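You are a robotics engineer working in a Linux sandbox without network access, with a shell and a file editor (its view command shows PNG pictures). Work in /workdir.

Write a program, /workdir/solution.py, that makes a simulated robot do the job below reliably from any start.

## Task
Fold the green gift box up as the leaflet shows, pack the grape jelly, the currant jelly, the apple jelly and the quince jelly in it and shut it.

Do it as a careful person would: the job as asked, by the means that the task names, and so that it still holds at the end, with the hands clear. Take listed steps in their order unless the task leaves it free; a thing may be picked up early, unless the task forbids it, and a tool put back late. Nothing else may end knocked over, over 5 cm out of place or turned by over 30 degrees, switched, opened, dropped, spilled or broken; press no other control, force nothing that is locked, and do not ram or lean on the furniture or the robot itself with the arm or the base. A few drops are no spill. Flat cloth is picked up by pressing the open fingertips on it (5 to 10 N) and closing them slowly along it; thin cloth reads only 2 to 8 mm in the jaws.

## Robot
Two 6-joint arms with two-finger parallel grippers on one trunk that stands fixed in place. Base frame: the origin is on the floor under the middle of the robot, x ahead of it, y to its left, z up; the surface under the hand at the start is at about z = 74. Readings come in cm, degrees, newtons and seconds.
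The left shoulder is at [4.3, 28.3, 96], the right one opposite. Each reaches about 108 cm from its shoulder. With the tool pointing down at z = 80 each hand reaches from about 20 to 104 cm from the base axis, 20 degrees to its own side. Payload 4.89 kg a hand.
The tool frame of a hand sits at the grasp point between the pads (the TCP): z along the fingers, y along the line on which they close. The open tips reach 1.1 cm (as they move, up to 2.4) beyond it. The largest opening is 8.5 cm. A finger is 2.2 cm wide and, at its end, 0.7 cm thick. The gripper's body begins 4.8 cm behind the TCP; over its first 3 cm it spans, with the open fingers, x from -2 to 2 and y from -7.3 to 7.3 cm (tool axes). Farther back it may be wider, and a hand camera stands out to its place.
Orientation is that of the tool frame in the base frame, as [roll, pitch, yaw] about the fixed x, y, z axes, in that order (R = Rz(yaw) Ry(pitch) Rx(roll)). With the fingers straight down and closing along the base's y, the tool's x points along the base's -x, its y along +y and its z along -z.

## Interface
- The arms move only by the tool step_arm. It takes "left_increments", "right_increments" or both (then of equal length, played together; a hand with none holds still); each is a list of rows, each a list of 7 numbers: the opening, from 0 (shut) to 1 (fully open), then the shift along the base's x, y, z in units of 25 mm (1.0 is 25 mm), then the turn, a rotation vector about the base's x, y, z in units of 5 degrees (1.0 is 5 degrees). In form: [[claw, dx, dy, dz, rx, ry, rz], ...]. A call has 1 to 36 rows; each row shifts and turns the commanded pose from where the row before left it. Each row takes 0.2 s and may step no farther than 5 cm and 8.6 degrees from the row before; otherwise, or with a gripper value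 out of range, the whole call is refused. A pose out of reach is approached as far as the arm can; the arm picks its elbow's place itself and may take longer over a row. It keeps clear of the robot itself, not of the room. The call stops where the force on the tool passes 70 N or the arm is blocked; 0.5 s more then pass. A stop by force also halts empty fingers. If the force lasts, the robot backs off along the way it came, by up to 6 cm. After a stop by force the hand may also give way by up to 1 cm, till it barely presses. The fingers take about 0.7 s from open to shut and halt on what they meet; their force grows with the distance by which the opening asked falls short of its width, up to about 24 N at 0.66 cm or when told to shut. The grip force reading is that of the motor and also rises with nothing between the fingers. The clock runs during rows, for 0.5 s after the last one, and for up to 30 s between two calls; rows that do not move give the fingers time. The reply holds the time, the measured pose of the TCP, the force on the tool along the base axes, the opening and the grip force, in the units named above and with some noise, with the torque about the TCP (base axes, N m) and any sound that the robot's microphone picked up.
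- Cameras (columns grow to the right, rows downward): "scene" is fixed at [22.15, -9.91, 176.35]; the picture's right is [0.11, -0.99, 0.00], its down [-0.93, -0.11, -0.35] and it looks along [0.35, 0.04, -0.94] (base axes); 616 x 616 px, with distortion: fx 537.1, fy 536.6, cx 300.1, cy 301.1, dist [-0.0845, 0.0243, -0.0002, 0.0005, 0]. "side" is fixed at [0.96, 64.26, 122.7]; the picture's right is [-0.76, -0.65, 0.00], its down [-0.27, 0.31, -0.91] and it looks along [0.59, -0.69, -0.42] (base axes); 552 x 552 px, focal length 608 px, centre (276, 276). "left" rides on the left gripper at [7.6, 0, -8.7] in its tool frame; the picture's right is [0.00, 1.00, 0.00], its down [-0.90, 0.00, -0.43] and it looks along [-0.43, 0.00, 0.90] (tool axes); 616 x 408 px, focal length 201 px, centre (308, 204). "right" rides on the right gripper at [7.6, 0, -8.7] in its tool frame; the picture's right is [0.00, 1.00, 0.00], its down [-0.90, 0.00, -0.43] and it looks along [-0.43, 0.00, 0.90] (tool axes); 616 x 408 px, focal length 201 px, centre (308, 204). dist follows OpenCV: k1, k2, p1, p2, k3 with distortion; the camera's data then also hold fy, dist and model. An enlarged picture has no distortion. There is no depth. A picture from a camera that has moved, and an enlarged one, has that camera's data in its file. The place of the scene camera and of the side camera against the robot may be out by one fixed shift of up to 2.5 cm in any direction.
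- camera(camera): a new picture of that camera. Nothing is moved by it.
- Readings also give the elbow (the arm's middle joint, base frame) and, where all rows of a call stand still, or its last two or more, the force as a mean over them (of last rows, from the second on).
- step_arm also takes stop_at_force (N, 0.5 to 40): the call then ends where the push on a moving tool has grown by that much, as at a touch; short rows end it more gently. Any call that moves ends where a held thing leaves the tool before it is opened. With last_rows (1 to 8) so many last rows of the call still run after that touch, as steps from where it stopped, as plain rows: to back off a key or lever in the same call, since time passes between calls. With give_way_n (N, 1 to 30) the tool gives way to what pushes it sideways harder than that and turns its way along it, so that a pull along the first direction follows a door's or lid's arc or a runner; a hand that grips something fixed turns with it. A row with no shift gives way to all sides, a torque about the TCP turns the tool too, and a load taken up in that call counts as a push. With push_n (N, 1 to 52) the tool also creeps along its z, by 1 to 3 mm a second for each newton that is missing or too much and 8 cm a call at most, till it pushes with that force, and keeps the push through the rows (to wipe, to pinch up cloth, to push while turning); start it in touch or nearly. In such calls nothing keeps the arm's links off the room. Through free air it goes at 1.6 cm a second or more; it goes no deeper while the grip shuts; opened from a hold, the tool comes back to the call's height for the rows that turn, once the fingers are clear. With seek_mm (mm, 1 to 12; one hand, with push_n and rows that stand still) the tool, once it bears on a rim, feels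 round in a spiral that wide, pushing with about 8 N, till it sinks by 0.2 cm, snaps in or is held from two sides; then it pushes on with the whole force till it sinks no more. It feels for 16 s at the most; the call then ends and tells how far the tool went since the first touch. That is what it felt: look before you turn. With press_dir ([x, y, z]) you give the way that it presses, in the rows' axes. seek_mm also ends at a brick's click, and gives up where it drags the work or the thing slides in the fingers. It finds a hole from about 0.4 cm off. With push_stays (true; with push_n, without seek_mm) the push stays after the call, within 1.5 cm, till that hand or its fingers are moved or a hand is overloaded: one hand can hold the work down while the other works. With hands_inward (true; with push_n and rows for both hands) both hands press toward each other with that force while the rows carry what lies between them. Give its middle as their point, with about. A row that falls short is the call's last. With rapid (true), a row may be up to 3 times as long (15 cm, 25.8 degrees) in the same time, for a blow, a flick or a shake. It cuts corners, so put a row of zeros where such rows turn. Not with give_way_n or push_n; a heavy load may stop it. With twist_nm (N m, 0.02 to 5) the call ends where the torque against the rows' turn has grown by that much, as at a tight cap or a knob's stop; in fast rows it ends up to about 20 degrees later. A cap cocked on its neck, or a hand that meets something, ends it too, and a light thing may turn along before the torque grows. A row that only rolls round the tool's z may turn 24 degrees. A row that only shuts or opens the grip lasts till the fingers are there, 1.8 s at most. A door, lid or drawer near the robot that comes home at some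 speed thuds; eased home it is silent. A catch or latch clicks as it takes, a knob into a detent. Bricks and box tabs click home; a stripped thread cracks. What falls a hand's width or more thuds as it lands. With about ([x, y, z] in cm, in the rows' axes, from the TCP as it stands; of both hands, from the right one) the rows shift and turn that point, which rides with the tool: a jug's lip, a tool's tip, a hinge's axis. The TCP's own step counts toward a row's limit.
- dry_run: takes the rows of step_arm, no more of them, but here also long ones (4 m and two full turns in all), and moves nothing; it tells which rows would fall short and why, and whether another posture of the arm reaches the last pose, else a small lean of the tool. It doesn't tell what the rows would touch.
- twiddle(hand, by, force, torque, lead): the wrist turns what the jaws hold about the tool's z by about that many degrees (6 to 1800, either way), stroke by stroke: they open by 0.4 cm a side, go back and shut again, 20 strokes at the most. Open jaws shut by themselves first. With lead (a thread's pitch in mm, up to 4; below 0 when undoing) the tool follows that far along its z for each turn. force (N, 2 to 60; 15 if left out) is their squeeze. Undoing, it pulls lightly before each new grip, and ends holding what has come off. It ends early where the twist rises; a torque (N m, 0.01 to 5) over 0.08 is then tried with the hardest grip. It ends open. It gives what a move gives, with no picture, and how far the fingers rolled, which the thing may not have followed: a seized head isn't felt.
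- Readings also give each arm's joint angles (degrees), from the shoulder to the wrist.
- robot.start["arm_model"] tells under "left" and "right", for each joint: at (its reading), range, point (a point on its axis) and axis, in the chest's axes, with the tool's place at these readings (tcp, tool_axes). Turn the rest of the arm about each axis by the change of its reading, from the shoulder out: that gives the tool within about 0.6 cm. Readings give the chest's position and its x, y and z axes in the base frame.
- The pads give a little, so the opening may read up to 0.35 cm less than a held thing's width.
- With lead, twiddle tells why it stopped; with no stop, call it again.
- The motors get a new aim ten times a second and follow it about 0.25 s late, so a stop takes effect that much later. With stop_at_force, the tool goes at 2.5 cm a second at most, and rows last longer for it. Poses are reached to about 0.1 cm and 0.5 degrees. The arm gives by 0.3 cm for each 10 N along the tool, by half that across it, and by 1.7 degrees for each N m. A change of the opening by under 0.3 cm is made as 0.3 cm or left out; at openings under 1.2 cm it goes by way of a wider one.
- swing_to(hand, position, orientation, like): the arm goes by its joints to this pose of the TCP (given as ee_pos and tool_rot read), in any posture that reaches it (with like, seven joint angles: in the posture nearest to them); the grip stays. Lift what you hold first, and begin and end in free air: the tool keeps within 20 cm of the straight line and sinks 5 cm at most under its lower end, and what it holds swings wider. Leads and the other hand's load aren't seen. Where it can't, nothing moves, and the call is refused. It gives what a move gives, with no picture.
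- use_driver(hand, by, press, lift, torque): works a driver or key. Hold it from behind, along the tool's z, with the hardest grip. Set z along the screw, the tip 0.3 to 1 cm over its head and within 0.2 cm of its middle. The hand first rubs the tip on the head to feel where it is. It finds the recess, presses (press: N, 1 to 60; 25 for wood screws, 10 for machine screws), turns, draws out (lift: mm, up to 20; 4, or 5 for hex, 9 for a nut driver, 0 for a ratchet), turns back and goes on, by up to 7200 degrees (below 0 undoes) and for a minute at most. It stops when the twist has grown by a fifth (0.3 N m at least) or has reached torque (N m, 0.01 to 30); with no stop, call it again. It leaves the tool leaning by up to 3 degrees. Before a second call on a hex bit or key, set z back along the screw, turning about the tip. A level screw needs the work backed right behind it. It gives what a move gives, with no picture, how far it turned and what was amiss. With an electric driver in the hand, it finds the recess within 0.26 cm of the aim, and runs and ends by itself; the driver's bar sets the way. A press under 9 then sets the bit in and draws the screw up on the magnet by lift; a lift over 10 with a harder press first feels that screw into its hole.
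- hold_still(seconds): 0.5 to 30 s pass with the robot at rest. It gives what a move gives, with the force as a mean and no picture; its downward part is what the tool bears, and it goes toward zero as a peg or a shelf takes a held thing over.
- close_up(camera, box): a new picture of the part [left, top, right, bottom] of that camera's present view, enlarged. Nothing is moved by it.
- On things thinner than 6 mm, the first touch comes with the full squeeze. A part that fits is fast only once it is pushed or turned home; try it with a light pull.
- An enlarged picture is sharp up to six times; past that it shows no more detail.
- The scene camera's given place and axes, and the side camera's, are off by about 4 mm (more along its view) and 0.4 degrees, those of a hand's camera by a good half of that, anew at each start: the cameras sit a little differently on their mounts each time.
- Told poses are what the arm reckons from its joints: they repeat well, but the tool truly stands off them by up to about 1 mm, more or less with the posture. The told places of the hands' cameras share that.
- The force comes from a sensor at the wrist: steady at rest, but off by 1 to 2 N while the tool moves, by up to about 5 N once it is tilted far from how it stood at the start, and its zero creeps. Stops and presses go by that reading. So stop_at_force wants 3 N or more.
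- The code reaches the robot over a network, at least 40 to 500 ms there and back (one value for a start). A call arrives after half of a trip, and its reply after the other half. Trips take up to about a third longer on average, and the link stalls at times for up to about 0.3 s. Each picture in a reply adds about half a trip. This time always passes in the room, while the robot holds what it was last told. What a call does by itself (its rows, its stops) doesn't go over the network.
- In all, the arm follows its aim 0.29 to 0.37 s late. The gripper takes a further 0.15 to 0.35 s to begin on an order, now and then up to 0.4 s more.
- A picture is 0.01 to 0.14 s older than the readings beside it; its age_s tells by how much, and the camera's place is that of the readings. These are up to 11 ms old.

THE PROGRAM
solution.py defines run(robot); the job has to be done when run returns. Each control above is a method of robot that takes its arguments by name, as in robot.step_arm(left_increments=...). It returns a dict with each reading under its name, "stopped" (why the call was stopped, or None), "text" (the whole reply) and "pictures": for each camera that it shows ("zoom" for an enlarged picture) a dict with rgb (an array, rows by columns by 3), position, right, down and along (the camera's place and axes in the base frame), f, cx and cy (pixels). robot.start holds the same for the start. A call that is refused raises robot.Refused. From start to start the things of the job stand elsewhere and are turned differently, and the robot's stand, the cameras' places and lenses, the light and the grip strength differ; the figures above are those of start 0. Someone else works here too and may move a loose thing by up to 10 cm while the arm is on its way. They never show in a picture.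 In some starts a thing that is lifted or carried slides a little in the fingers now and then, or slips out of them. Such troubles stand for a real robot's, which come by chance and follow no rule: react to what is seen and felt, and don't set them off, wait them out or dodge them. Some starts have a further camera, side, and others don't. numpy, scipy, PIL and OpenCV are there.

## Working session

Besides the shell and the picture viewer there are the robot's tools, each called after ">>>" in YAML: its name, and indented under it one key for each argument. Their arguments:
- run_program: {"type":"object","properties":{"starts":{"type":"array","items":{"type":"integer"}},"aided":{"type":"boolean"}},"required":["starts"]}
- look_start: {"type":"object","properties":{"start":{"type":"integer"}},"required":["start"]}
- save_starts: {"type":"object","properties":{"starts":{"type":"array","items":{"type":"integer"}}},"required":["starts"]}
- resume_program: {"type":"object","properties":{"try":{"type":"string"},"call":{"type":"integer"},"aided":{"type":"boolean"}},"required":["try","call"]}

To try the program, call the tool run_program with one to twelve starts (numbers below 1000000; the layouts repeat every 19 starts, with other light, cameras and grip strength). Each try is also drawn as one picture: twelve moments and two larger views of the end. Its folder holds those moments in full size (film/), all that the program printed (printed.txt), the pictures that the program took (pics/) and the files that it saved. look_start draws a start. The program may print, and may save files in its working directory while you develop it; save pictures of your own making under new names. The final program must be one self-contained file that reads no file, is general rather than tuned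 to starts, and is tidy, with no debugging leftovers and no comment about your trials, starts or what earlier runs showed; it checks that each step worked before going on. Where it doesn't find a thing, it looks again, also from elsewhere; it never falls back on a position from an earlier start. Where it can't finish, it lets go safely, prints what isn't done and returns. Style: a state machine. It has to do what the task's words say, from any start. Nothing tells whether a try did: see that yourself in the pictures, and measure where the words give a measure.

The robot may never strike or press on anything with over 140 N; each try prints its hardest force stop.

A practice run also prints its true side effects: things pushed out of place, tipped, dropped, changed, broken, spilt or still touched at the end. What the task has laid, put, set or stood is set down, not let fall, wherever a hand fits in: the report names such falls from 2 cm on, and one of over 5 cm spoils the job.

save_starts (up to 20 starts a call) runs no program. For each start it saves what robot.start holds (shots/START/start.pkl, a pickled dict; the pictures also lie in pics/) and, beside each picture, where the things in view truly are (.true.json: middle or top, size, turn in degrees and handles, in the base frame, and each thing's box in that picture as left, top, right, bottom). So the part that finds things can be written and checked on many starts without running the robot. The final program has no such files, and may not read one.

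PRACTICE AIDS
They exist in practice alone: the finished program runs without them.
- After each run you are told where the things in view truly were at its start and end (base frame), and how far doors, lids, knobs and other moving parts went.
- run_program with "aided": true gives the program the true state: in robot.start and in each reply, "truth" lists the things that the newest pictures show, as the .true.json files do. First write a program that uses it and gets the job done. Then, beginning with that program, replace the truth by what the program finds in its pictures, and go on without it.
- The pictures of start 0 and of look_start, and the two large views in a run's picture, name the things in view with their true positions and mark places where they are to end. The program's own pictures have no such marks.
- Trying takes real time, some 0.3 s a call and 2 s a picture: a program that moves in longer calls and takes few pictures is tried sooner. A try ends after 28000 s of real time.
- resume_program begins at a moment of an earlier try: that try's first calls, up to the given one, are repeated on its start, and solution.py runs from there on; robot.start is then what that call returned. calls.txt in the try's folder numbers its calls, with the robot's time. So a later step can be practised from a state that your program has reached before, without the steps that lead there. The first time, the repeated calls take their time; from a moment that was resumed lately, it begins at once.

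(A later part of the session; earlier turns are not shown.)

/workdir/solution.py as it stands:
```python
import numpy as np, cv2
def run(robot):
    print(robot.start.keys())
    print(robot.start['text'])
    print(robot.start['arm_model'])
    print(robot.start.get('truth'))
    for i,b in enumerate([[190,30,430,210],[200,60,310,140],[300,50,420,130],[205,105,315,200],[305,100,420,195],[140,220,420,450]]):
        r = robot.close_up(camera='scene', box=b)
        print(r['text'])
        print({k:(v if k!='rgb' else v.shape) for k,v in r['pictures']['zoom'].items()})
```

View /workdir/all.png

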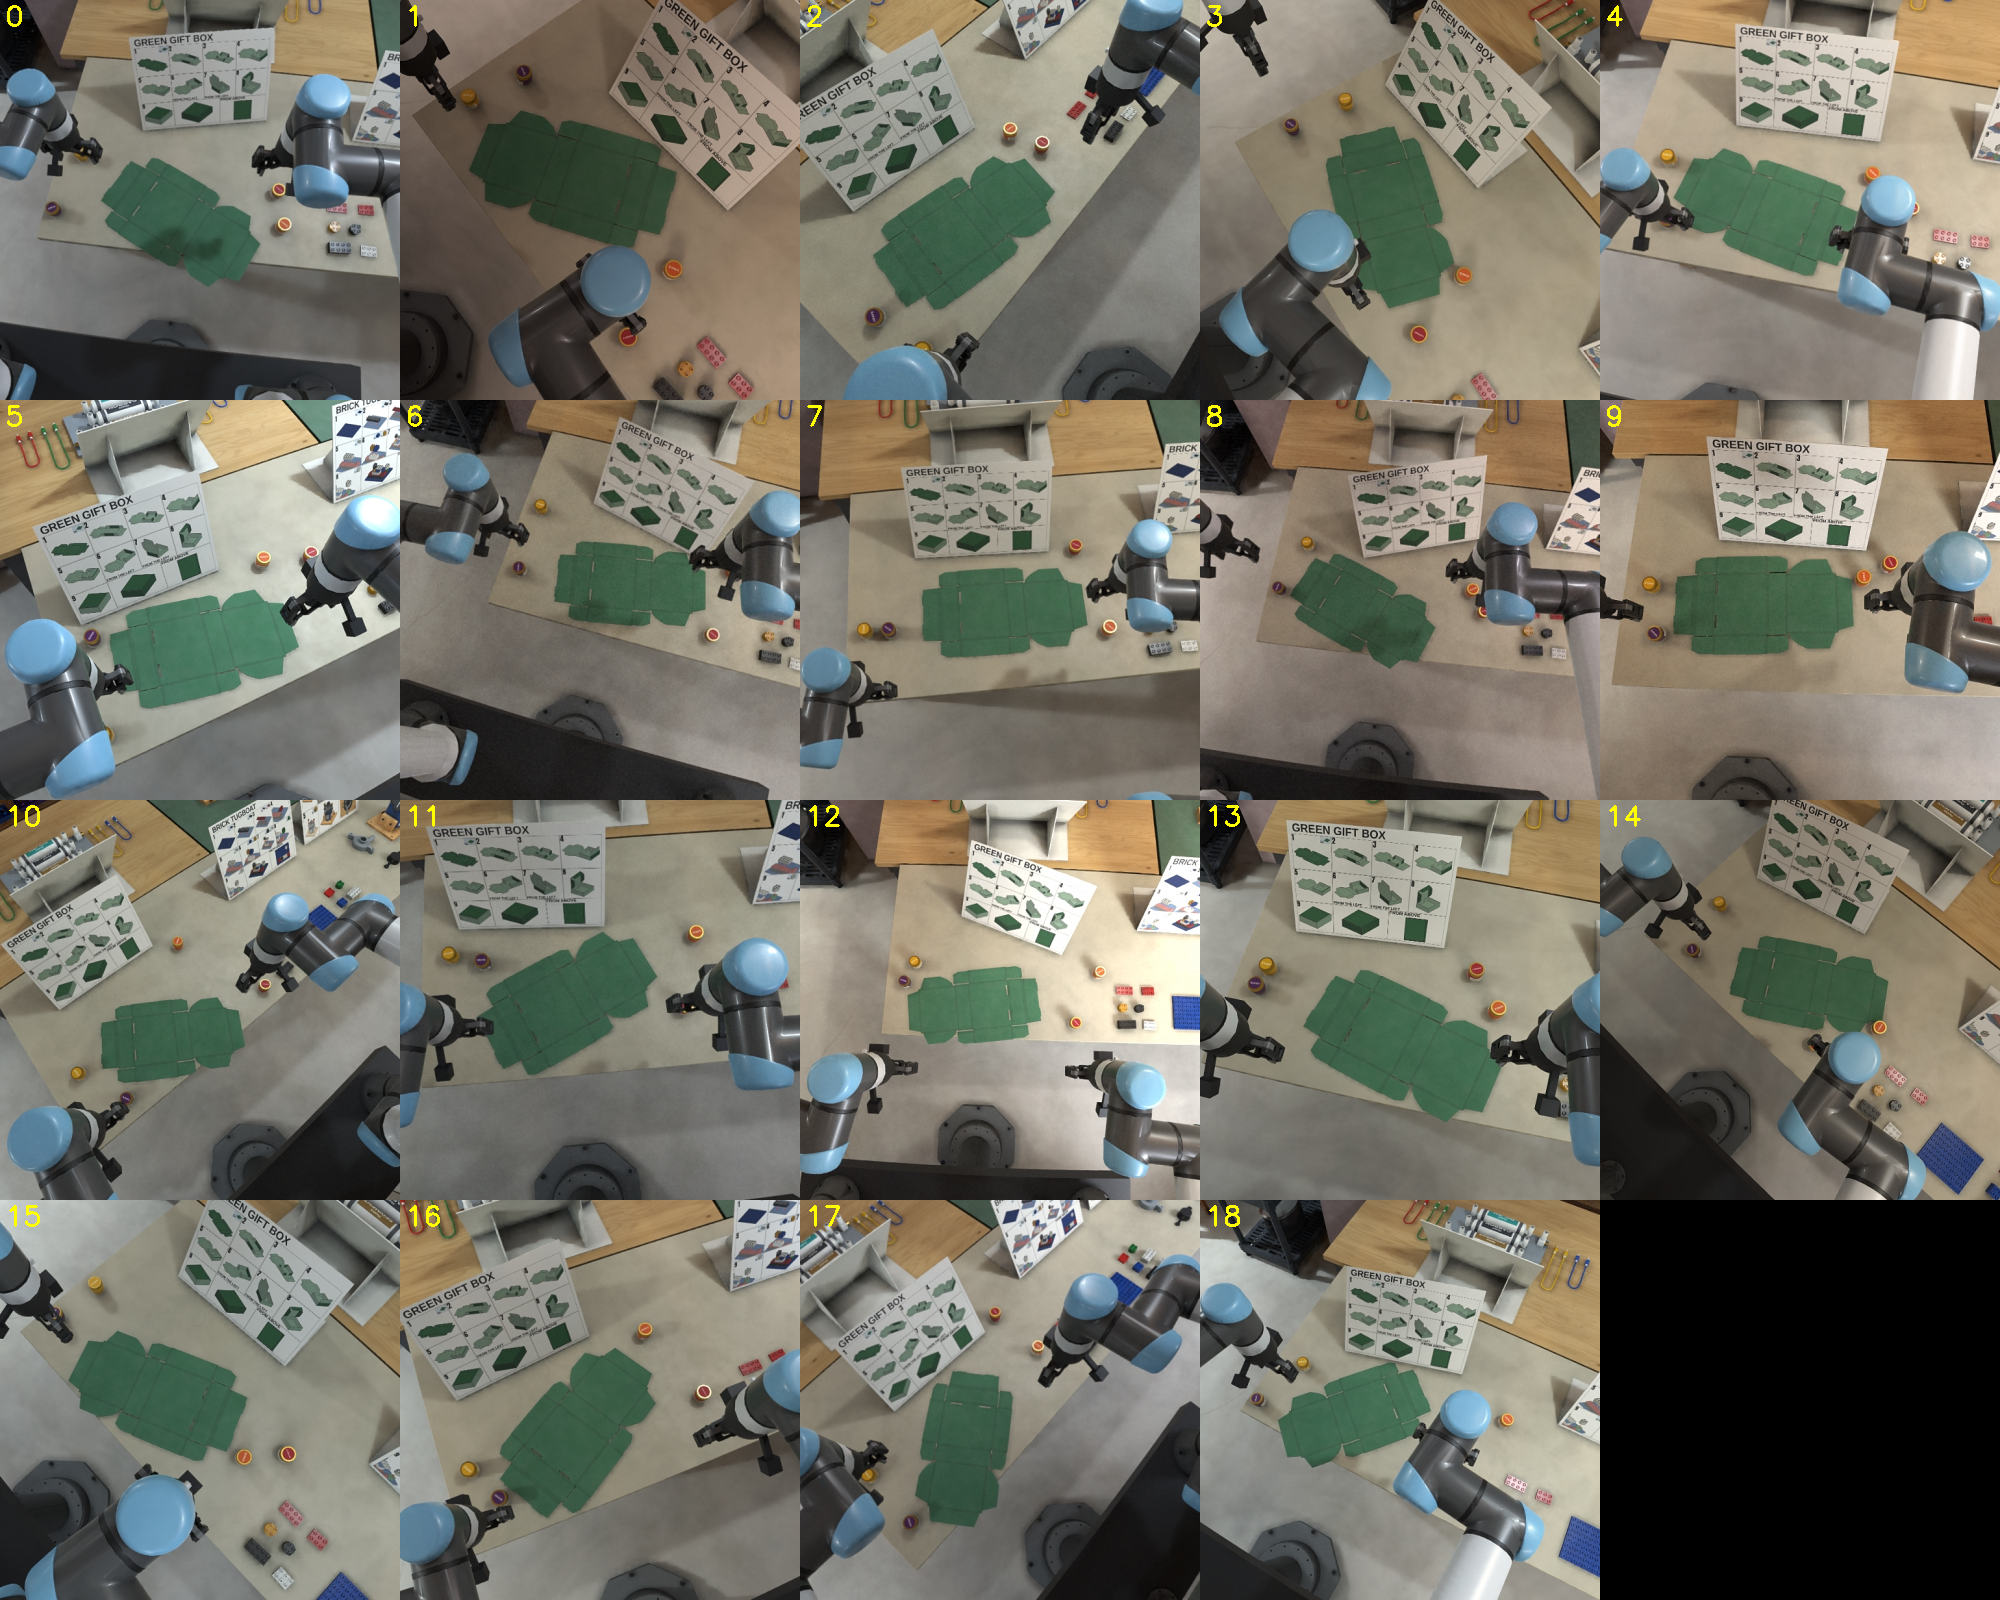

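```bash
cd /workdir; python3 - <<'EOF'
import json,pickle,numpy as np,cv2
from collections import defaultdict
D=defaultdict(lambda: defaultdict(list))
for s in range(19):
    st=pickle.load(open(f'shots/{s}/start.pkl','rb'))
    T={}
    for c in st['pictures']:
        for t in json.load(open(f'shots/{s}/pics/000_{c}.true.json'))['things']: T[t['name']]=t
    b=T['green gift box']
    a=np.radians(b['yaw']); R=np.array([[np.cos(a),np.sin(a),0],[-np.sin(a),np.cos(a),0],[0,0,1]])
    for k,v in T.items():
        if 'gift box' in k:
            for f in ['centre','pivot','top']:
                if f in v: D[k][f].append(R@(np.array(v[f])-b['centre']))
            if 'axis' in v: D[k]['axis'].append(R@np.array(v['axis']))
            if 'handles' in v: D[k]['h'].append(R@(np.array(v['handles'][0])-b['centre']))
            if 'shut_open' in v: D[k]['so'].append(v['shut_open'])
    print(s, st['left_ee_pos'],st['right_ee_pos'],st['left_tool_rot'],st['right_tool_rot'],st['chest position'], st['pictures']['scene']['position'], st['pictures']['side']['position'])
for k,v in D.items():
    print(k,{f:(np.round(np.mean(x,0),2).tolist()) for f,x in v.items()},len(list(v.values())[0]))
EOF
```

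```text
0 [58.6, 22.14, 97.74] [56.73, -27.62, 104.89] [180.0, 0.0, 180.0] [180.0, 0.0, -180.0] [-0.02, 0.01, 96.01] [ 22.15  -9.91 176.35] [  0.96  64.26 122.7 ]
1 [64.2, 16.45, 101.95] [65.24, -34.0, 99.83] [180.0, 0.1, -180.0] [180.0, 0.0, 180.0] [-0.01, 0.01, 96.0] [ 59.08 -37.75 176.7 ] [   8.95 -112.48  125.47]
2 [55.14, 24.97, 106.71] [62.56, -30.09, 103.26] [-180.0, 0.0, -180.0] [-180.0, 0.0, -180.0] [0.01, 0.01, 95.99] [ 51.76  16.85 166.2 ] [ 72.69  76.35 110.69]
3 [61.06, 31.77, 108.07] [53.7, -16.15, 99.54] [180.0, 0.0, -180.0] [-180.0, 0.0, 180.0] [0.01, 0.0, 96.0] [ 53.12 -29.86 174.79] [  2.01 100.41 126.24]
4 [55.1, 10.23, 97.39] [53.97, -33.54, 106.31] [-180.0, -0.1, -179.9] [-180.0, 0.0, -179.9] [-0.0, 0.01, 96.0] [ 27.41 -24.73 201.86] [ 29.89 -83.95 109.2 ]
5 [55.75, 27.37, 101.05] [53.7, -16.09, 103.57] [-179.9, 0.1, -180.0] [-180.0, 0.0, 180.0] [-0.01, 0.0, 96.01] [ 34.83  17.15 170.42] [ 30.02 -80.09 110.86]
6 [60.7, 31.47, 97.84] [63.27, -21.82, 104.3] [179.9, 0.0, -180.0] [180.0, 0.0, 180.0] [0.01, 0.0, 95.99] [ 30.79   0.81 175.58] [  3.28 -64.33 115.44]
7 [52.26, 20.32, 102.68] [70.04, -38.04, 104.37] [-180.0, 0.0, -180.0] [-180.0, -0.1, 179.9] [-0.01, -0.0, 95.99] [ 32.97  -8.19 207.41] [ 43.08 -86.23 116.75]
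8 [69.46, 34.55, 103.87] [69.65, -25.4, 103.15] [-180.0, 0.0, 179.9] [180.0, -0.1, -179.9] [-0.01, 0.01, 95.99] [ 41.15  -7.66 176.9 ] [  7.38  55.6  119.46]
9 [65.36, 16.12, 102.28] [68.44, -39.78, 102.9] [-180.0, 0.0, 180.0] [180.0, 0.0, 180.0] [0.0, -0.01, 95.99] [ 52.49 -18.47 173.58] [  9.29 -68.13 105.44]
10 [50.77, 23.74, 107.78] [56.04, -27.45, 104.34] [-180.0, 0.0, 180.0] [-180.0, 0.0, 180.0] [-0.01, 0.01, 96.0] [ 38.89   6.5  177.08] [  6.29 -71.67 112.48]
11 [61.5, 18.56, 99.22] [62.32, -29.58, 101.27] [180.0, 0.0, 180.0] [-180.0, 0.0, -180.0] [0.01, 0.01, 96.01] [ 49.56  -5.71 176.53] [ 15.73  55.6  125.67]
12 [53.32, 17.32, 105.62] [53.59, -33.76, 102.02] [180.0, 0.0, 180.0] [180.0, 0.0, 180.0] [-0.0, 0.01, 96.0] [ 59.06  -6.68 179.32] [ 59.28  76.   118.66]
13 [57.26, 25.52, 101.14] [64.51, -22.28, 103.0] [180.0, 0.1, 179.9] [179.9, 0.1, -179.9] [-0.01, 0.02, 95.98] [ 44.93  -2.82 166.66] [ 16.28  59.95 116.9 ]
14 [57.01, 25.75, 97.91] [55.05, -23.58, 98.53] [-180.0, 0.0, -180.0] [179.9, 0.0, -180.0] [0.0, -0.01, 95.99] [ 49.38 -17.16 175.16] [  48.07 -115.75  116.11]
15 [55.25, 9.31, 104.74] [49.45, -33.26, 107.23] [-179.9, 0.0, -180.0] [180.0, 0.0, 180.0] [-0.0, 0.01, 96.01] [ 53.46 -32.28 173.3 ] [  17.61 -111.99  129.99]
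16 [56.31, 26.44, 97.5] [55.17, -23.05, 108.13] [180.0, 0.0, -180.0] [-180.0, 0.0, -180.0] [0.0, 0.02, 96.0] [ 49.03   4.28 176.71] [ 36.28 -81.26 107.31]
17 [66.7, 24.61, 104.59] [51.25, -22.68, 105.34] [180.0, -0.1, -180.0] [180.0, 0.0, 180.0] [-0.01, -0.0, 95.99] [ 40.49  12.3  175.62] [ 39.3  -85.65 116.17]
18 [62.51, 9.54, 103.03] [63.63, -36.04, 101.97] [-180.0, 0.0, 180.0] [-179.8, 0.1, -179.9] [0.0, 0.02, 95.98] [ 43.45 -34.33 178.09] [  46.21 -100.89  116.94]
green gift box {'centre': [0.0, 0.0, 0.0]} 19
green gift box inside {'top': [0.01, 0.18, 0.2]} 19
green gift box inner wall {'centre': [0.03, -15.71, 0.0], 'pivot': [0.02, -13.19, 0.0], 'axis': [-1.0, 0.0, 0.0], 'h': [0.03, -17.4, 0.0], 'so': [90.0, 0.0]} 12
green gift box wall top {'centre': [0.0, -12.86, 0.0], 'pivot': [0.01, -12.5, 0.0], 'axis': [-1.0, 0.0, 0.0], 'so': [90.0, 0.0]} 11
green gift box right front ear {'centre': [11.21, -9.98, 0.0], 'pivot': [11.27, -7.06, 0.0], 'axis': [-1.0, 0.0, 0.0], 'h': [10.78, -12.25, 0.0], 'so': [90.0, 0.0]} 13
green gift box front wall {'centre': [-0.02, -9.96, 0.0], 'pivot': [-0.01, -7.41, 0.0], 'axis': [-1.0, 0.0, 0.0], 'so': [90.0, 0.0]} 11
green gift box left front ear {'centre': [-11.21, -9.98, 0.0], 'pivot': [-11.26, -7.06, 0.0], 'axis': [-1.0, 0.0, 0.0], 'h': [-10.19, -12.25, 0.0], 'so': [90.0, 0.0]} 13
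green gift box right side {'centre': [11.21, 0.01, 0.0], 'pivot': [8.66, 0.02, 0.0], 'axis': [-0.0, -1.0, 0.0], 'so': [90.0, 0.0]} 12
green gift box left lid wing {'centre': [-10.18, 19.74, 0.0], 'pivot': [-8.23, 19.44, 0.0], 'axis': [-0.0, 1.0, 0.0], 'h': [-11.73, 20.94, 0.0], 'so': [90.0, 0.0]} 12
green gift box lid flap {'centre': [0.01, 28.42, 0.0], 'pivot': [-0.01, 26.32, 0.0], 'axis': [1.0, -0.0, 0.0], 'h': [-0.02, 29.81, 0.0], 'so': [90.0, 0.0]} 16
green gift box lid {'centre': [-0.0, 19.43, 0.0], 'pivot': [-0.02, 12.53, 0.0], 'axis': [1.0, -0.0, 0.0], 'so': [90.0, 0.0]} 16
green gift box left back ear {'centre': [-11.19, 9.95, 0.0], 'pivot': [-11.28, 7.07, 0.0], 'axis': [1.0, -0.0, 0.0], 'h': [-10.18, 12.14, 0.0], 'so': [90.0, 0.0]} 9
green gift box left side {'centre': [-11.19, -0.01, 0.0], 'pivot': [-8.64, 0.0, 0.0], 'axis': [0.0, 1.0, 0.0], 'so': [90.0, 0.0]} 8
green gift box right lid wing {'centre': [10.15, 19.75, 0.0], 'pivot': [8.22, 19.43, 0.0], 'axis': [-0.0, -1.0, 0.0], 'h': [11.72, 20.94, 0.0], 'so': [90.0, 0.0]} 15
green gift box back wall {'centre': [0.02, 9.98, 0.0], 'pivot': [0.03, 7.4, 0.0], 'axis': [1.0, -0.0, 0.0], 'so': [90.0, 0.0]} 11
green gift box right back ear {'centre': [11.2, 9.93, 0.0], 'pivot': [11.28, 7.07, 0.0], 'axis': [1.0, -0.0, 0.0], 'h': [10.79, 12.11, 0.0], 'so': [90.0, 0.0]} 11
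```

View /workdir/runs/002_start0/film.png

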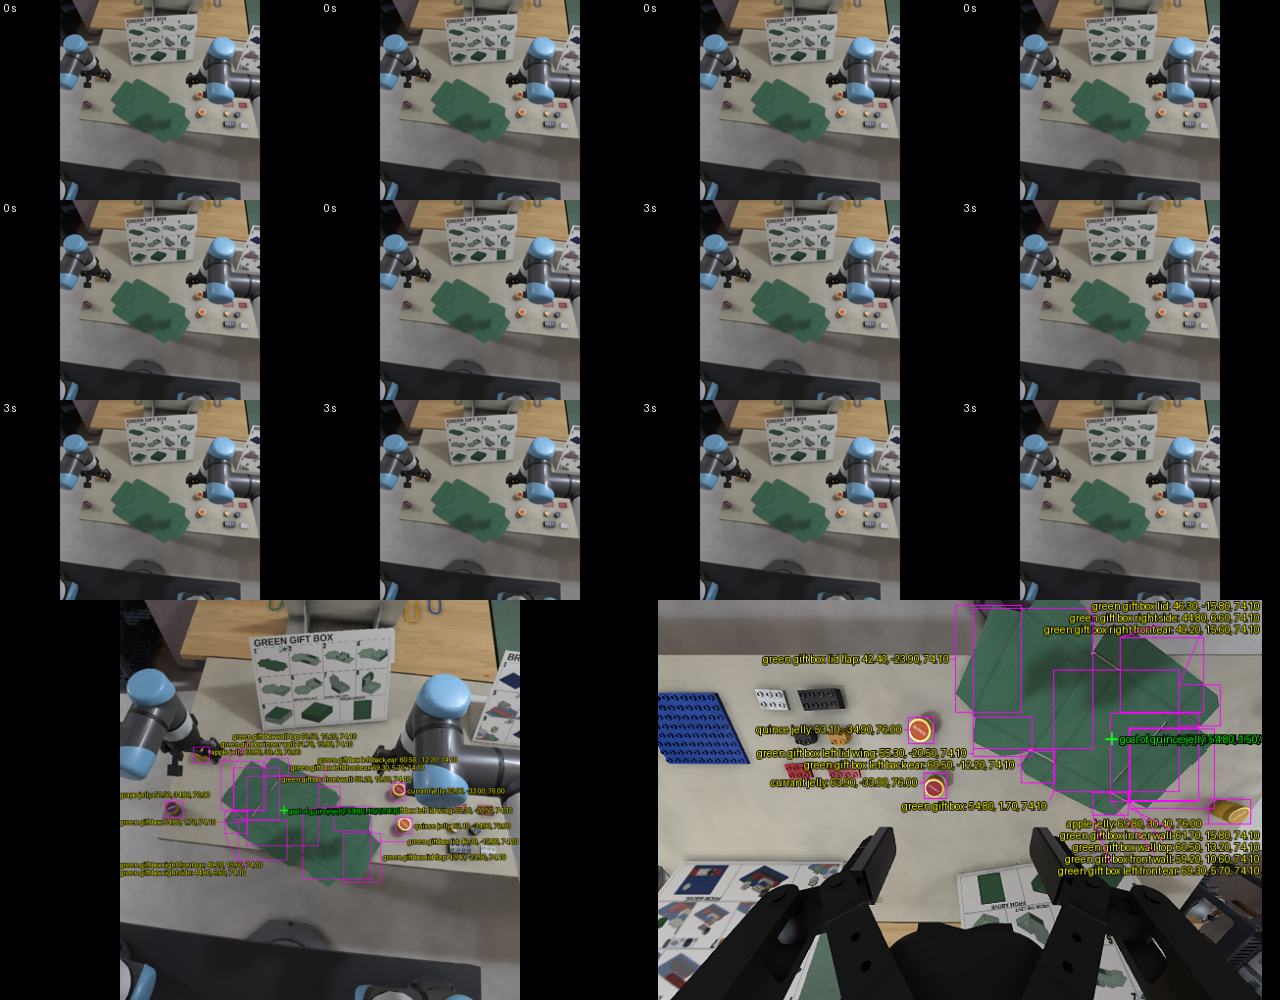

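```bash
cd /workdir; mkdir -p dev; cat > dev/util.py <<'EOF'
import json,pickle,numpy as np,cv2
def loadpic(p):
    c=json.load(open(p+'.json')); c={k:(np.array(v) if isinstance(v,list) else v) for k,v in c.items()}
    c['rgb']=cv2.imread(p+'.png')[:,:,::-1].copy(); return c
def project(c,P):
    d=np.asarray(P,float)-c['position']
    z=d@c['along']; x=d@c['right']/z; y=d@c['down']/z
    if c.get('dist') is not None:
        k1,k2,p1,p2,k3=c['dist']; r2=x*x+y*y; g=1+k1*r2+k2*r2*r2+k3*r2**3
        x,y=x*g+2*p1*x*y+p2*(r2+2*x*x), y*g+p1*(r2+2*y*y)+2*p2*x*y
    return np.stack([c['f']*x+c['cx'],c.get('fy',c['f'])*y+c['cy']],-1)
def truth(s):
    st=pickle.load(open(f'/workdir/shots/{s}/start.pkl','rb')); T={}
    for c in st['pictures']:
        for t in json.load(open(f'/workdir/shots/{s}/pics/000_{c}.true.json'))['things']: T[t['name']]=t
    return st,T
def ortho(c,ctr,yaw,z,xr,yr,ppc):
    xs=np.arange(xr[0],xr[1],1/ppc); ys=np.arange(yr[1],yr[0],-1/ppc)
    X,Y=np.meshgrid(xs,ys); a=np.radians(yaw)
    P=np.stack([ctr[0]+X*np.cos(a)-Y*np.sin(a),ctr[1]+X*np.sin(a)+Y*np.cos(a),X*0+z],-1)
    uv=project(c,P).astype(np.float32)
    return cv2.remap(c['rgb'],uv[...,0]-.5,uv[...,1]-.5,cv2.INTER_CUBIC)
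EOF
python3 - <<'EOF'
import sys; sys.path.insert(0,'dev')
from util import *
c=loadpic('runs/002_start0/pics/006_zoom')
im=ortho(c,[54.8,1.7],154,74.2,(-16,16),(-20,33),24)
im=np.ascontiguousarray(np.clip(im*1.4,0,255).astype(np.uint8)[:,:,::-1])
for x in range(-16,16,2):
    cv2.line(im,((x+16)*24,0),((x+16)*24,12),(0,0,255)); cv2.putText(im,str(x),((x+16)*24,24),0,0.4,(0,0,255))
for y in range(-20,33,2):
    cv2.line(im,(0,(33-y)*24),(12,(33-y)*24),(0,0,255)); cv2.putText(im,str(y),(14,(33-y)*24),0,0.4,(0,0,255))
cv2.imwrite('dev/o.png',im)
EOF
```

```text
(no output)
```

View /workdir/dev/o.png

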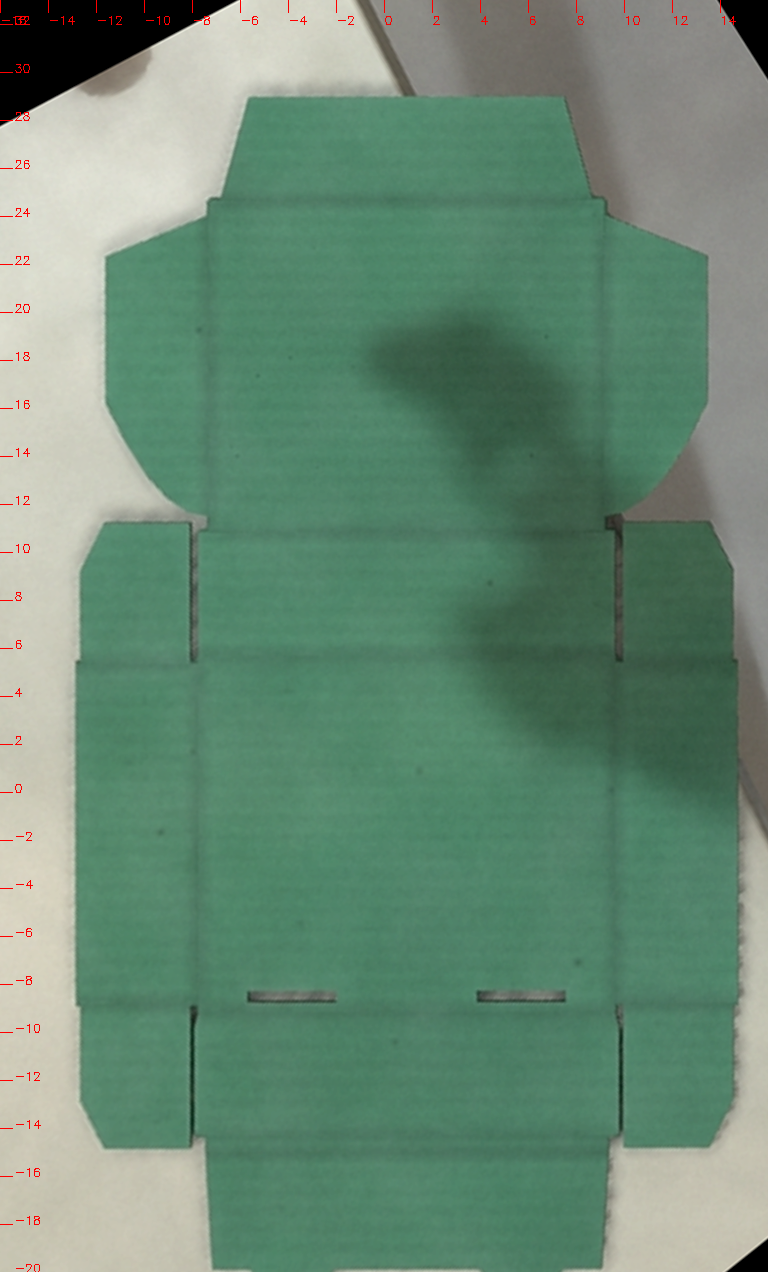

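```bash
cd /workdir; pip list 2>/dev/null | head -30
cat > dev/lib.py <<'EOF'
import numpy as np, cv2, time
from scipy.spatial.transform import Rotation as Rot, Slerp
np.set_printoptions(precision=2, suppress=True, linewidth=200)
HANDS=('left','right')
DOWN=np.array([[-1.,0,0],[0,1,0],[0,0,-1]])
def rot(axis,deg): 
    a=np.array(axis,float); return Rot.from_rotvec(a/np.linalg.norm(a)*np.radians(deg)).as_matrix()
def rz(d): return rot([0,0,1],d)
SHORT={'right side':'Rs','left side':'Ls','right front ear':'Rfe','left front ear':'Lfe','right back ear':'Rbe','left back ear':'Lbe','front wall':'fw','wall top':'wt','inner wall':'iw','back wall':'bw','lid':'lid','right lid wing':'Rw','left lid wing':'Lw','lid flap':'flap'}
class Rig:
    def __init__(s,robot):
        s.robot=robot; s.r=robot.start; s.cmd={}; s.grip={}; s.T={}; s.n=0
        for h in HANDS: s.sync(h); s.grip[h]=float(np.clip(s.r[h+'_width']/8.5,0,1))
        s.note(s.r)
    def note(s,r):
        s.r=r
        t=r.get('truth')
        if t:
            s.seen=[x['name'] for x in t]
            for x in t: s.T[x['name']]=x
    def pose(s,h): return np.array(s.r[h+'_ee_pos'],float), Rot.from_euler('xyz',s.r[h+'_tool_rot'],degrees=True).as_matrix()
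    def sync(s,h): s.cmd[h]=s.pose(h)
    def force(s,h): return np.array(s.r[h+'_ft_force'],float)
    def angles(s):
        b=s.T['green gift box']
        return ' '.join(f"{v}{'' if 'green gift box '+k in s.seen else '?'}={s.T['green gift box '+k]['now']:.0f}" for k,v in SHORT.items() if 'green gift box '+k in s.T and abs(s.T['green gift box '+k]['now'])>0.4)+f" | {b['centre']} {b['yaw']} t{b.get('tilt')}"
    def step(s,**kw):
        t=time.time(); s.note(s.robot.step_arm(**kw)); s.n+=1; s.dt=time.time()-t
        return s.r
    def go(s,step=3.,turn=7.,**kw):
        paths={h:kw.pop(h) for h in HANDS if h in kw}
        n=len(next(iter(paths.values())))
        rows={h:[] for h in paths}; cur={h:(s.cmd[h][0],s.cmd[h][1],s.grip[h]) for h in paths}
        for i in range(n):
            k=1; d={}
            for h in paths:
                w=paths[h][i]; p,R=np.array(w[0],float),w[1]; g=w[2] if len(w)>2 and w[2] is not None else cur[h][2]
                dp=p-cur[h][0]; dr=Rot.from_matrix(R@cur[h][1].T).as_rotvec(degrees=True)
                k=max(k,int(np.ceil(np.linalg.norm(dp)/step-1e-6)),int(np.ceil(np.linalg.norm(dr)/turn-1e-6))); d[h]=(dp,dr,g); cur[h]=(p,R,g)
            for h in paths: rows[h]+=[[float(d[h][2]),*map(float,d[h][0]/k/2.5),*map(float,d[h][1]/k/5)]]*k
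        N=len(next(iter(rows.values())))
        for a in range(0,N,36):
            s.step(**{h+'_increments':rows[h][a:a+36] for h in rows},**kw)
            if s.r['stopped']: break
        for h in paths:
            s.grip[h]=cur[h][2]
            if s.r['stopped'] or 'push_n' in kw: s.sync(h)
            else: s.cmd[h]=cur[h][:2]
        return s.r
EOF
cat > dev/e1.py <<'EOF'
def run(robot):
    g=Rig(robot); b=g.T['green gift box']; C=np.array([*b['centre'][:2],74.]); B=rz(b['yaw'])
    W=lambda x,y,z: C+B@np.array([x,y,z])
    def show(tag,h): print(tag,g.r['stopped'],'p',B.T@(g.pose(h)[0]-C),'cmd',B.T@(g.cmd[h][0]-C),'F',B.T@g.force(h),'w',g.r[h+'_width'],g.angles(),f"t={g.r['time']} dt={g.dt:.1f}",list(g.r.get('pictures',{})))
    RH=rot(B@[1,0,0],-25)@rz(b['yaw']+180)@DOWN@rz(0)
    RH=rot(B@[1,0,0],-25)@rz(b['yaw']+180+90)@DOWN
    RL=rz(b['yaw']+180-90)@DOWN
    tip=lambda p,R: p-R[:,2]*2.4
    g.go(right=[(tip(W(-2,4,6),RH),RH,0)],left=[(tip(W(15.2,-2,6),RL),RL,0)])
    print(g.r['text']); show('above','right'); show('above','left')
    g.go(right=[(tip(W(-2,4,-1),RH),RH,0)],stop_at_force=5,step=.5); show('touch','right'); print(g.r['text'])
    g.go(right=[(g.cmd['right'][0],RH,0)]*3,push_n=20,push_stays=True,press_dir=[0,0,-1]); show('push','right');print(g.r['text'])
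    g.go(left=[(tip(W(15.2,-2,-1),RL),RL,0)],stop_at_force=4,step=.3); show('touch','left')
    g.note(robot.hold_still(seconds=.5)); show('hold','left')
    p=g.cmd['left'][0].copy()
    for i in range(6):
        p=p+[0,0,.03]; g.go(left=[(p,RL,0)]*3); show('up','left')
        if g.force('left')[2]<1: break
    for i in range(16):
        p=p+B@[-.1,0,0]; g.go(left=[(p,RL,0)]*3); show('in','left')
        if (B.T@g.force('left'))[0]>4: break
    g.note(robot.camera(camera='left'))
    q=B.T@(p-C); x0=q[0]; z0=q[2]
    for a in [2,4,8,12,18,25,35]:
        a=np.radians(a); g.go(left=[(W(x0-5.1*(1-np.cos(a)),-2,z0+5.1*np.sin(a)),RL,0)]*3,step=.3); show('arc','left')
    g.note(robot.camera(camera='scene')); show('pic','left')
    g.note(robot.camera(camera='side')); show('pic','left')
EOF
cat dev/lib.py dev/e1.py > solution.py
```

```text
(no output)
```

>>> run_program:
  starts: [9]
  aided: true

```text
start 9: the program crashed; ended at 47 s after 27 calls; force stops 0; side effects: jelly box is still touched; picture: runs/003_start9/film.png
truly, at the start (base frame, cm): green gift box middle [74.7, -4.5, 74.1], turned -177.0 degrees; grape jelly middle [65.4, 17.2, 76.0], turned 47.0 degrees; green gift box inside top [74.7, -4.7, 74.3], turned -177.0 degrees; currant jelly middle [86.6, -45.1, 76.0], turned -155.0 degrees; apple jelly middle [78.8, 20.2, 76.0], turned 85.0 degrees; quince jelly middle [82.4, -37.7, 76.0], turned 5.0 degrees; green gift box inner wall middle [74.0, 11.2, 74.1], turned to -0.0 degrees (shut 90.0, open 0.0); green gift box right front ear middle [63.1, 5.0, 74.1], turned to -0.0 degrees (shut 90.0, open 0.0); green gift box wall top middle [74.2, 8.3, 74.1], turned to -0.0 degrees (shut 90.0, open 0.0); green gift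 box lid flap middle [76.0, -32.9, 74.1], turned to 0.0 degrees (shut 90.0, open 0.0); green gift box front wall middle [74.3, 5.4, 74.1], turned to -0.0 degrees (shut 90.0, open 0.0); green gift box right lid wing middle [65.5, -24.7, 74.1], turned to 0.0 degrees (shut 90.0, open 0.0); green gift box lid middle [75.6, -23.9, 74.1], turned to 0.0 degrees (shut 90.0, open 0.0); yellow round brick middle [64.5, -60.7, 75.2], turned -86.0 degrees; green gift box right side middle [63.5, -5.0, 74.1], turned to -0.0 degrees (shut 90.0, open 0.0); green gift box left front ear middle [85.5, 6.0, 74.1], turned to -0.0 degrees (shut 90.0, open 0.0)
truly, at the end (base frame, cm): green gift box middle [74.9, -4.5, 74.1], turned -177.0 degrees; grape jelly middle [65.4, 17.2, 76.0], turned 47.0 degrees; green gift box inside top [74.9, -4.7, 74.3], turned -177.0 degrees; currant jelly middle [86.6, -45.1, 76.0], turned -155.0 degrees; apple jelly middle [78.8, 20.2, 76.0], turned 85.0 degrees; quince jelly middle [82.4, -37.7, 76.0], turned 5.0 degrees; green gift box right side middle [63.7, -5.0, 74.1], turned to 0.0 degrees (shut 90.0, open 0.0); green gift box back wall middle [75.4, -14.5, 74.1], turned to 0.0 degrees (shut 90.0, open 0.0); green gift box right front ear middle [63.3, 5.0, 74.2], turned to -0.0 degrees (shut 90.0, open 0.0); green gift box left side middle [86.1, -4.0, 74.2], turned to 0.0 degrees (shut 90.0, open 0.0); green gift box left back ear middle [86.6, -13.9, 74.2], turned to 0.0 degrees (shut 90.0, open 0.0); green gift box right back ear middle [64.2, -14.9, 74.1], turned to 0.0 degrees (shut 90.0, open 0.0); green gift box lid middle [75.8, -23.9, 74.2], turned to -0.0 degrees (shut 90.0, open 0.0); green gift box front wall middle [74.5, 5.4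, 74.2], turned to -0.0 degrees (shut 90.0, open 0.0); green gift box left lid wing middle [85.9, -23.8, 74.2], turned to 0.0 degrees (shut 90.0, open 0.0); green gift box left front ear middle [85.7, 6.0, 74.2], turned to -0.0 degrees (shut 90.0, open 0.0)
truly, parts that move: green gift box inner wall turns from 90 (shut) to 0 (open) degrees: -0 at the start, -0 to -0 on the way, -0 at the end; green gift box right front ear turns from 90 (shut) to 0 (open) degrees: -0 at the start, -0 to -0 on the way, -0 at the end; green gift box wall top turns from 90 (shut) to 0 (open) degrees: -0 at the start, -0 to -0 on the way, -0 at the end; green gift box lid flap turns from 90 (shut) to 0 (open) degrees: 0 at the start, 0 to 0 on the way, 0 at the end; green gift box front wall turns from 90 (shut) to 0 (open) degrees: -0 at the start, -0 to -0 on the way, -0 at the end; green gift box right lid wing turns from 90 (shut) to 0 (open) degrees: 0 at the start, 0 to 0 on the way, 0 at the end; green gift box lid turns from 90 (shut) to 0 (open) degrees: 0 at the start, 0 to 0 on the way, -0 at the end; green gift box right side turns from 90 (shut) to 0 (open) degrees: -0 at the start, -0 to 6.9 on the way, 0 at the end
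] F [ 0.28 -0.42  0.7 ] w 0.0  | [74.8, -4.5, 74.1] -177.0 t0 t=28.7 dt=3.0 []
in None p [14.27 -1.99  2.44] cmd [14.33 -2.    2.43] F [ 0.08 -0.4   0.4 ] w 0.0  | [74.8, -4.5, 74.1] -177.0 t0 t=30.2 dt=3.3 []
in None p [14.2  -2.    2.41] cmd [14.23 -2.    2.43] F [0.81 0.26 0.6 ] w 0.0  | [74.8, -4.5, 74.1] -177.0 t0 t=31.7 dt=3.2 []
in None p [14.16 -1.99  2.41] cmd [14.13 -2.    2.43] F [3.72 0.21 0.9 ] w 0.0  | [74.9, -4.5, 74.1] -177.0 t0 t=33.1 dt=4.3 []
in None p [14.13 -2.    2.41] cmd [14.03 -2.    2.43] F [ 4.   -0.01  1.2 ] w 0.0  | [74.9, -4.5, 74.1] -177.0 t0 t=34.6 dt=3.4 []
arc None p [14.08 -2.01  2.55] cmd [14.02 -2.    2.61] F [ 4.08 -0.51  0.1 ] w 0.0 Rs=2 | [74.9, -4.5, 74.1] -177.0 t0 t=36.5 dt=3.5 []
arc None p [14.05 -2.03  2.7 ] cmd [14.01 -2.    2.79] F [ 3.99 -0.31 -0.8 ] w 0.0 Rs=4 | [74.9, -4.5, 74.1] -177.0 t0 t=38.0 dt=3.4 []
arc None p [14.01 -2.05  3.01] cmd [13.98 -2.    3.14] F [ 2.84  0.75 -1.1 ] w 0.0 Rs=7 | [74.9, -4.5, 74.1] -177.0 t0 t=39.7 dt=4.6 []
arc None p [13.84 -2.06  3.48] cmd [13.91 -2.    3.49] F [-0.84 -0.66  0.1 ] w 0.0  | [74.9, -4.5, 74.1] -177.0 t0 t=41.4 dt=4.3 []
arc None p [13.71 -2.06  4.02] cmd [13.78 -2.    4.01] F [ 0.16 -0.71 -0.2 ] w 0.0  | [74.9, -4.5, 74.1] -177.0 t0 t=43.0 dt=3.3 []
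arc None p [13.45 -2.02  4.58] cmd [13.55 -2.    4.59] F [ 0.18 -0.31 -0.8 ] w 0.0  | [74.9, -4.5, 74.1] -177.0 t0 t=44.9 dt=4.5 []
arc None p [12.98 -2.02  5.33] cmd [13.1  -2.    5.36] F [-0.25 -0.99  0.4 ] w 0.0  | [74.9, -4.5, 74.1] -177.0 t0 t=46.8 dt=4.0 []
Traceback (most recent call last):
  File "solution.py", line 75, in run
    g.note(robot.camera(camera='scene')); show('pic','left')
                                          ~~~~^^^^^^^^^^^^^^
  File "solution.py", line 53, in show
    def show(tag,h): print(tag,g.r['stopped'],'p',B.T@(g.pose(h)[0]-C),'cmd',B.T@(g.cmd[h][0]-C),'F',B.T@g.force(h),'w',g.r[h+'_width'],g.angles(),f"t={g.r['time']} dt={g.dt:.1f}",list(g.r.get('pictures',{})))
                                                       ~~~~~~^^^
  File "solution.py", line 21, in pose
    def pose(s,h): return np.array(s.r[h+'_ee_pos'],float), Rot.from_euler('xyz',s.r[h+'_tool_rot'],degrees=True).as_matrix()
                                   ~~~^^^^^^^^^^^^^
KeyError: 'left_ee_pos'
```

```bash
cd /workdir; head -c 6000 runs/003_start9/printed.txt | cut -c1-250 | grep -v -E "joint|elbow|chest"; ls runs/003_start9/pics | head -20; ls runs/003_start9/film
```

```text
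time: 3.8
left_ee_pos: [59.47, -3.33, 82.41]
left_tool_rot: [-179.8, -0.1, 93.0]
left_ft_force: [0.5, 0.5, 0.5]
left_wrist_torque: [-0.07, 0.05, -0.02]
left_width: 0.0
left_gripper_force: 28.7
right_ee_pos: [77.03, -9.36, 82.16]
right_tool_rot: [-180.0, 25.1, -87.0]
right_ft_force: [-1.0, 0.0, -0.1]
right_wrist_torque: [-0.02, -0.15, -0.05]
right_width: 0.0
right_gripper_force: 30.3
above None p [-2.07  4.98  8.16] cmd [-2.    5.01  8.18] F [ 1.   -0.05 -0.1 ] w 0.0  | [74.7, -4.5, 74.1] -177.0 t0 t=3.8 dt=4.1 []
above None p [15.15 -1.97  8.41] cmd [15.2 -2.   8.4] F [-0.53 -0.47  0.5 ] w 0.0  | [74.7, -4.5, 74.1] -177.0 t0 t=3.8 dt=4.1 []
touch stopped in row 13 (right hand): the force on the tool changed by as much as was asked; the commanded pose now lies on the row's line, as far along as the tool got p [-2.02  4.99  2.91] cmd [-2.02  4.99  2.91] F [1.74 0.71 1.3 ] w 0.0  | [74.8, 
time: 7.1
left_ee_pos: [59.5, -3.33, 82.42]
left_tool_rot: [-179.9, 0.1, 93.0]
left_ft_force: [-0.2, 1.0, 0.0]
left_wrist_torque: [-0.16, -0.01, -0.03]
left_width: 0.0
left_gripper_force: 28.5
right_ee_pos: [76.98, -9.38, 76.91]
right_tool_rot: [-180.0, 25.2, -87.1]
right_ft_force: [-1.7, -0.8, 1.3]
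right_wrist_torque: [0.06, -0.19, -0.04]
right_width: 0.0
right_gripper_force: 26.6
stopped in row 13 (right hand): the force on the tool changed by as much as was asked; the commanded pose now lies on the row's line, as far along as the tool got
push None p [-2.02  4.98  2.86] cmd [-2.02  4.98  2.86] F [ 7.31 -0.08 19.8 ] w 0.0  | [74.8, -4.5, 74.1] -177.0 t0 t=8.6 dt=3.6 []
time: 8.6
left_ee_pos: [59.46, -3.33, 82.46]
left_tool_rot: [-179.9, 0.1, 93.0]
left_ft_force: [-0.3, 1.1, -0.1]
left_mean force: [-0.28, 1.08, 0.0]
left_wrist_torque: [-0.17, -0.02, -0.02]
left_width: 0.0
left_gripper_force: 28.4
right_ee_pos: [76.98, -9.37, 76.86]
right_tool_rot: [-179.8, 24.8, -87.0]
right_ft_force: [-7.3, -0.3, 19.8]
right_mean force: [-6.7, -0.64, 17.8]
right_still pressing with: 20
right_wrist_torque: [-0.01, -0.06, -0.08]
right_width: 0.0
right_gripper_force: 26.4
touch stopped in row 23 (left hand): the force on the tool changed by as much as was asked; the commanded pose now lies on the row's line, as far along as the tool got p [15.23 -2.    2.4 ] cmd [15.23 -2.    2.4 ] F [ 0.29 -0.22  0.4 ] w 0.0  | [74.8
hold None p [15.18 -2.02  2.39] cmd [15.23 -2.    2.4 ] F [ 0.59 -0.23  2.2 ] w 0.0  | [74.8, -4.5, 74.1] -177.0 t0 t=15.2 dt=11.1 []
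up None p [15.1  -2.02  2.42] cmd [15.23 -2.    2.43] F [-0.52 -0.27  0.1 ] w 0.0  | [74.8, -4.5, 74.1] -177.0 t0 t=16.7 dt=2.5 []
in None p [15.1  -2.02  2.43] cmd [15.13 -2.    2.43] F [-0.52 -0.27  0.4 ] w 0.0  | [74.8, -4.5, 74.1] -177.0 t0 t=18.2 dt=2.5 []
in None p [14.94 -1.99  2.4 ] cmd [15.03 -2.    2.43] F [ 0.39 -0.12  1.  ] w 0.0  | [74.8, -4.5, 74.1] -177.0 t0 t=19.7 dt=2.8 []
in None p [14.89 -2.01  2.42] cmd [14.93 -2.    2.43] F [ 0.07 -0.5   0.3 ] w 0.0  | [74.8, -4.5, 74.1] -177.0 t0 t=21.2 dt=3.0 []
in None p [14.77 -2.    2.43] cmd [14.83 -2.    2.43] F [ 0.08 -0.4   0.5 ] w 0.0  | [74.8, -4.5, 74.1] -177.0 t0 t=22.7 dt=3.3 []
in None p [14.67 -2.    2.43] cmd [14.73 -2.    2.43] F [ 0.06 -0.7   0.2 ] w 0.0  | [74.8, -4.5, 74.1] -177.0 t0 t=24.2 dt=3.1 []
in None p [14.58 -2.    2.44] cmd [14.63 -2.    2.43] F [ 0.27 -0.52  0.5 ] w 0.0  | [74.8, -4.5, 74.1] -177.0 t0 t=25.7 dt=2.9 []
in None p [14.48 -1.99  2.42] cmd [14.53 -2.    2.43] F [ 0.38 -0.32  0.9 ] w 0.0  | [74.8, -4.5, 74.1] -177.0 t0 t=27.2 dt=3.5 []
in None p [14.39 -1.99  2.44] cmd [14.43 -2.    2.43] F [ 0.28 -0.42  0.7 ] w 0.0  | [74.8, -4.5, 74.1] -177.0 t0 t=28.7 dt=3.0 []
in None p [14.27 -1.99  2.44] cmd [14.33 -2.    2.43] F [ 0.08 -0.4   0.4 ] w 0.0  | [74.8, -4.5, 74.1] -177.0 t0 t=30.2 dt=3.3 []
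in None p [14.2  -2.    2.41] cmd [14.23 -2.    2.43] F [0.81 0.26 0.6 ] w 0.0  | [74.8, -4.5, 74.1] -177.0 t0 t=31.7 dt=3.2 []
in None p [14.16 -1.99  2.41] cmd [14.13 -2.    2.43] F [3.72 0.21 0.9 ] w 0.0  | [74.9, -4.5, 74.1] -177.0 t0 t=33.1 dt=4.3 []
in None p [14.13 -2.    2.41] cmd [14.03 -2.    2.43] F [ 4.   -0.01  1.2 ] w 0.0  | [74.9, -4.5, 74.1] -177.0 t0 t=34.6 dt=3.4 []
arc None p [14.08 -2.01  2.55] cmd [14.02 -2.    2.61] F [ 4.08 -0.51  0.1 ] w 0.0 Rs=2 | [74.9, -4.5, 74.1] -177.0 t0 t=36.5 dt=3.5 []
arc None p [14.05 -2.03  2.7 ] cmd [14.01 -2.    2.79] F [ 3.99 -0.31 -0.8 ] w 0.0 Rs=4 | [74.9, -4.5, 74.1] -177.0 t0 t=38.0 dt=3.4 []
arc None p [14.01 -2.05  3.01] cmd [13.98 -2.    3.14] F [ 2.84  0.75 -1.1 ] w 0.0 Rs=7 | [74.9, -4.5, 74.1] -177.0 t0 t=39.7 dt=4.6 []
arc None p [13.84 -2.06  3.48] cmd [13.91 -2.    3.49] F [-0.84 -0.66  0.1 ] w 0.0  | [74.9, -4.5, 74.1] -177.0 t0 t=41.4 dt=4.3 []
arc None p [13.71 -2.06  4.02] cmd [13.78 -2.   
000_left.json
000_left.png
000_right.json
000_right.png
000_scene.json
000_scene.png
000_side.json
000_side.png
024_left.json
024_left.png
034_scene.json
034_scene.png
00_0s.png
01_7s.png
02_14s.png
03_14s.png
04_20s.png
05_26s.png
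06_32s.png
07_38s.png
08_43s.png
09_43s.png
10_47s.png
11_47s.png
```

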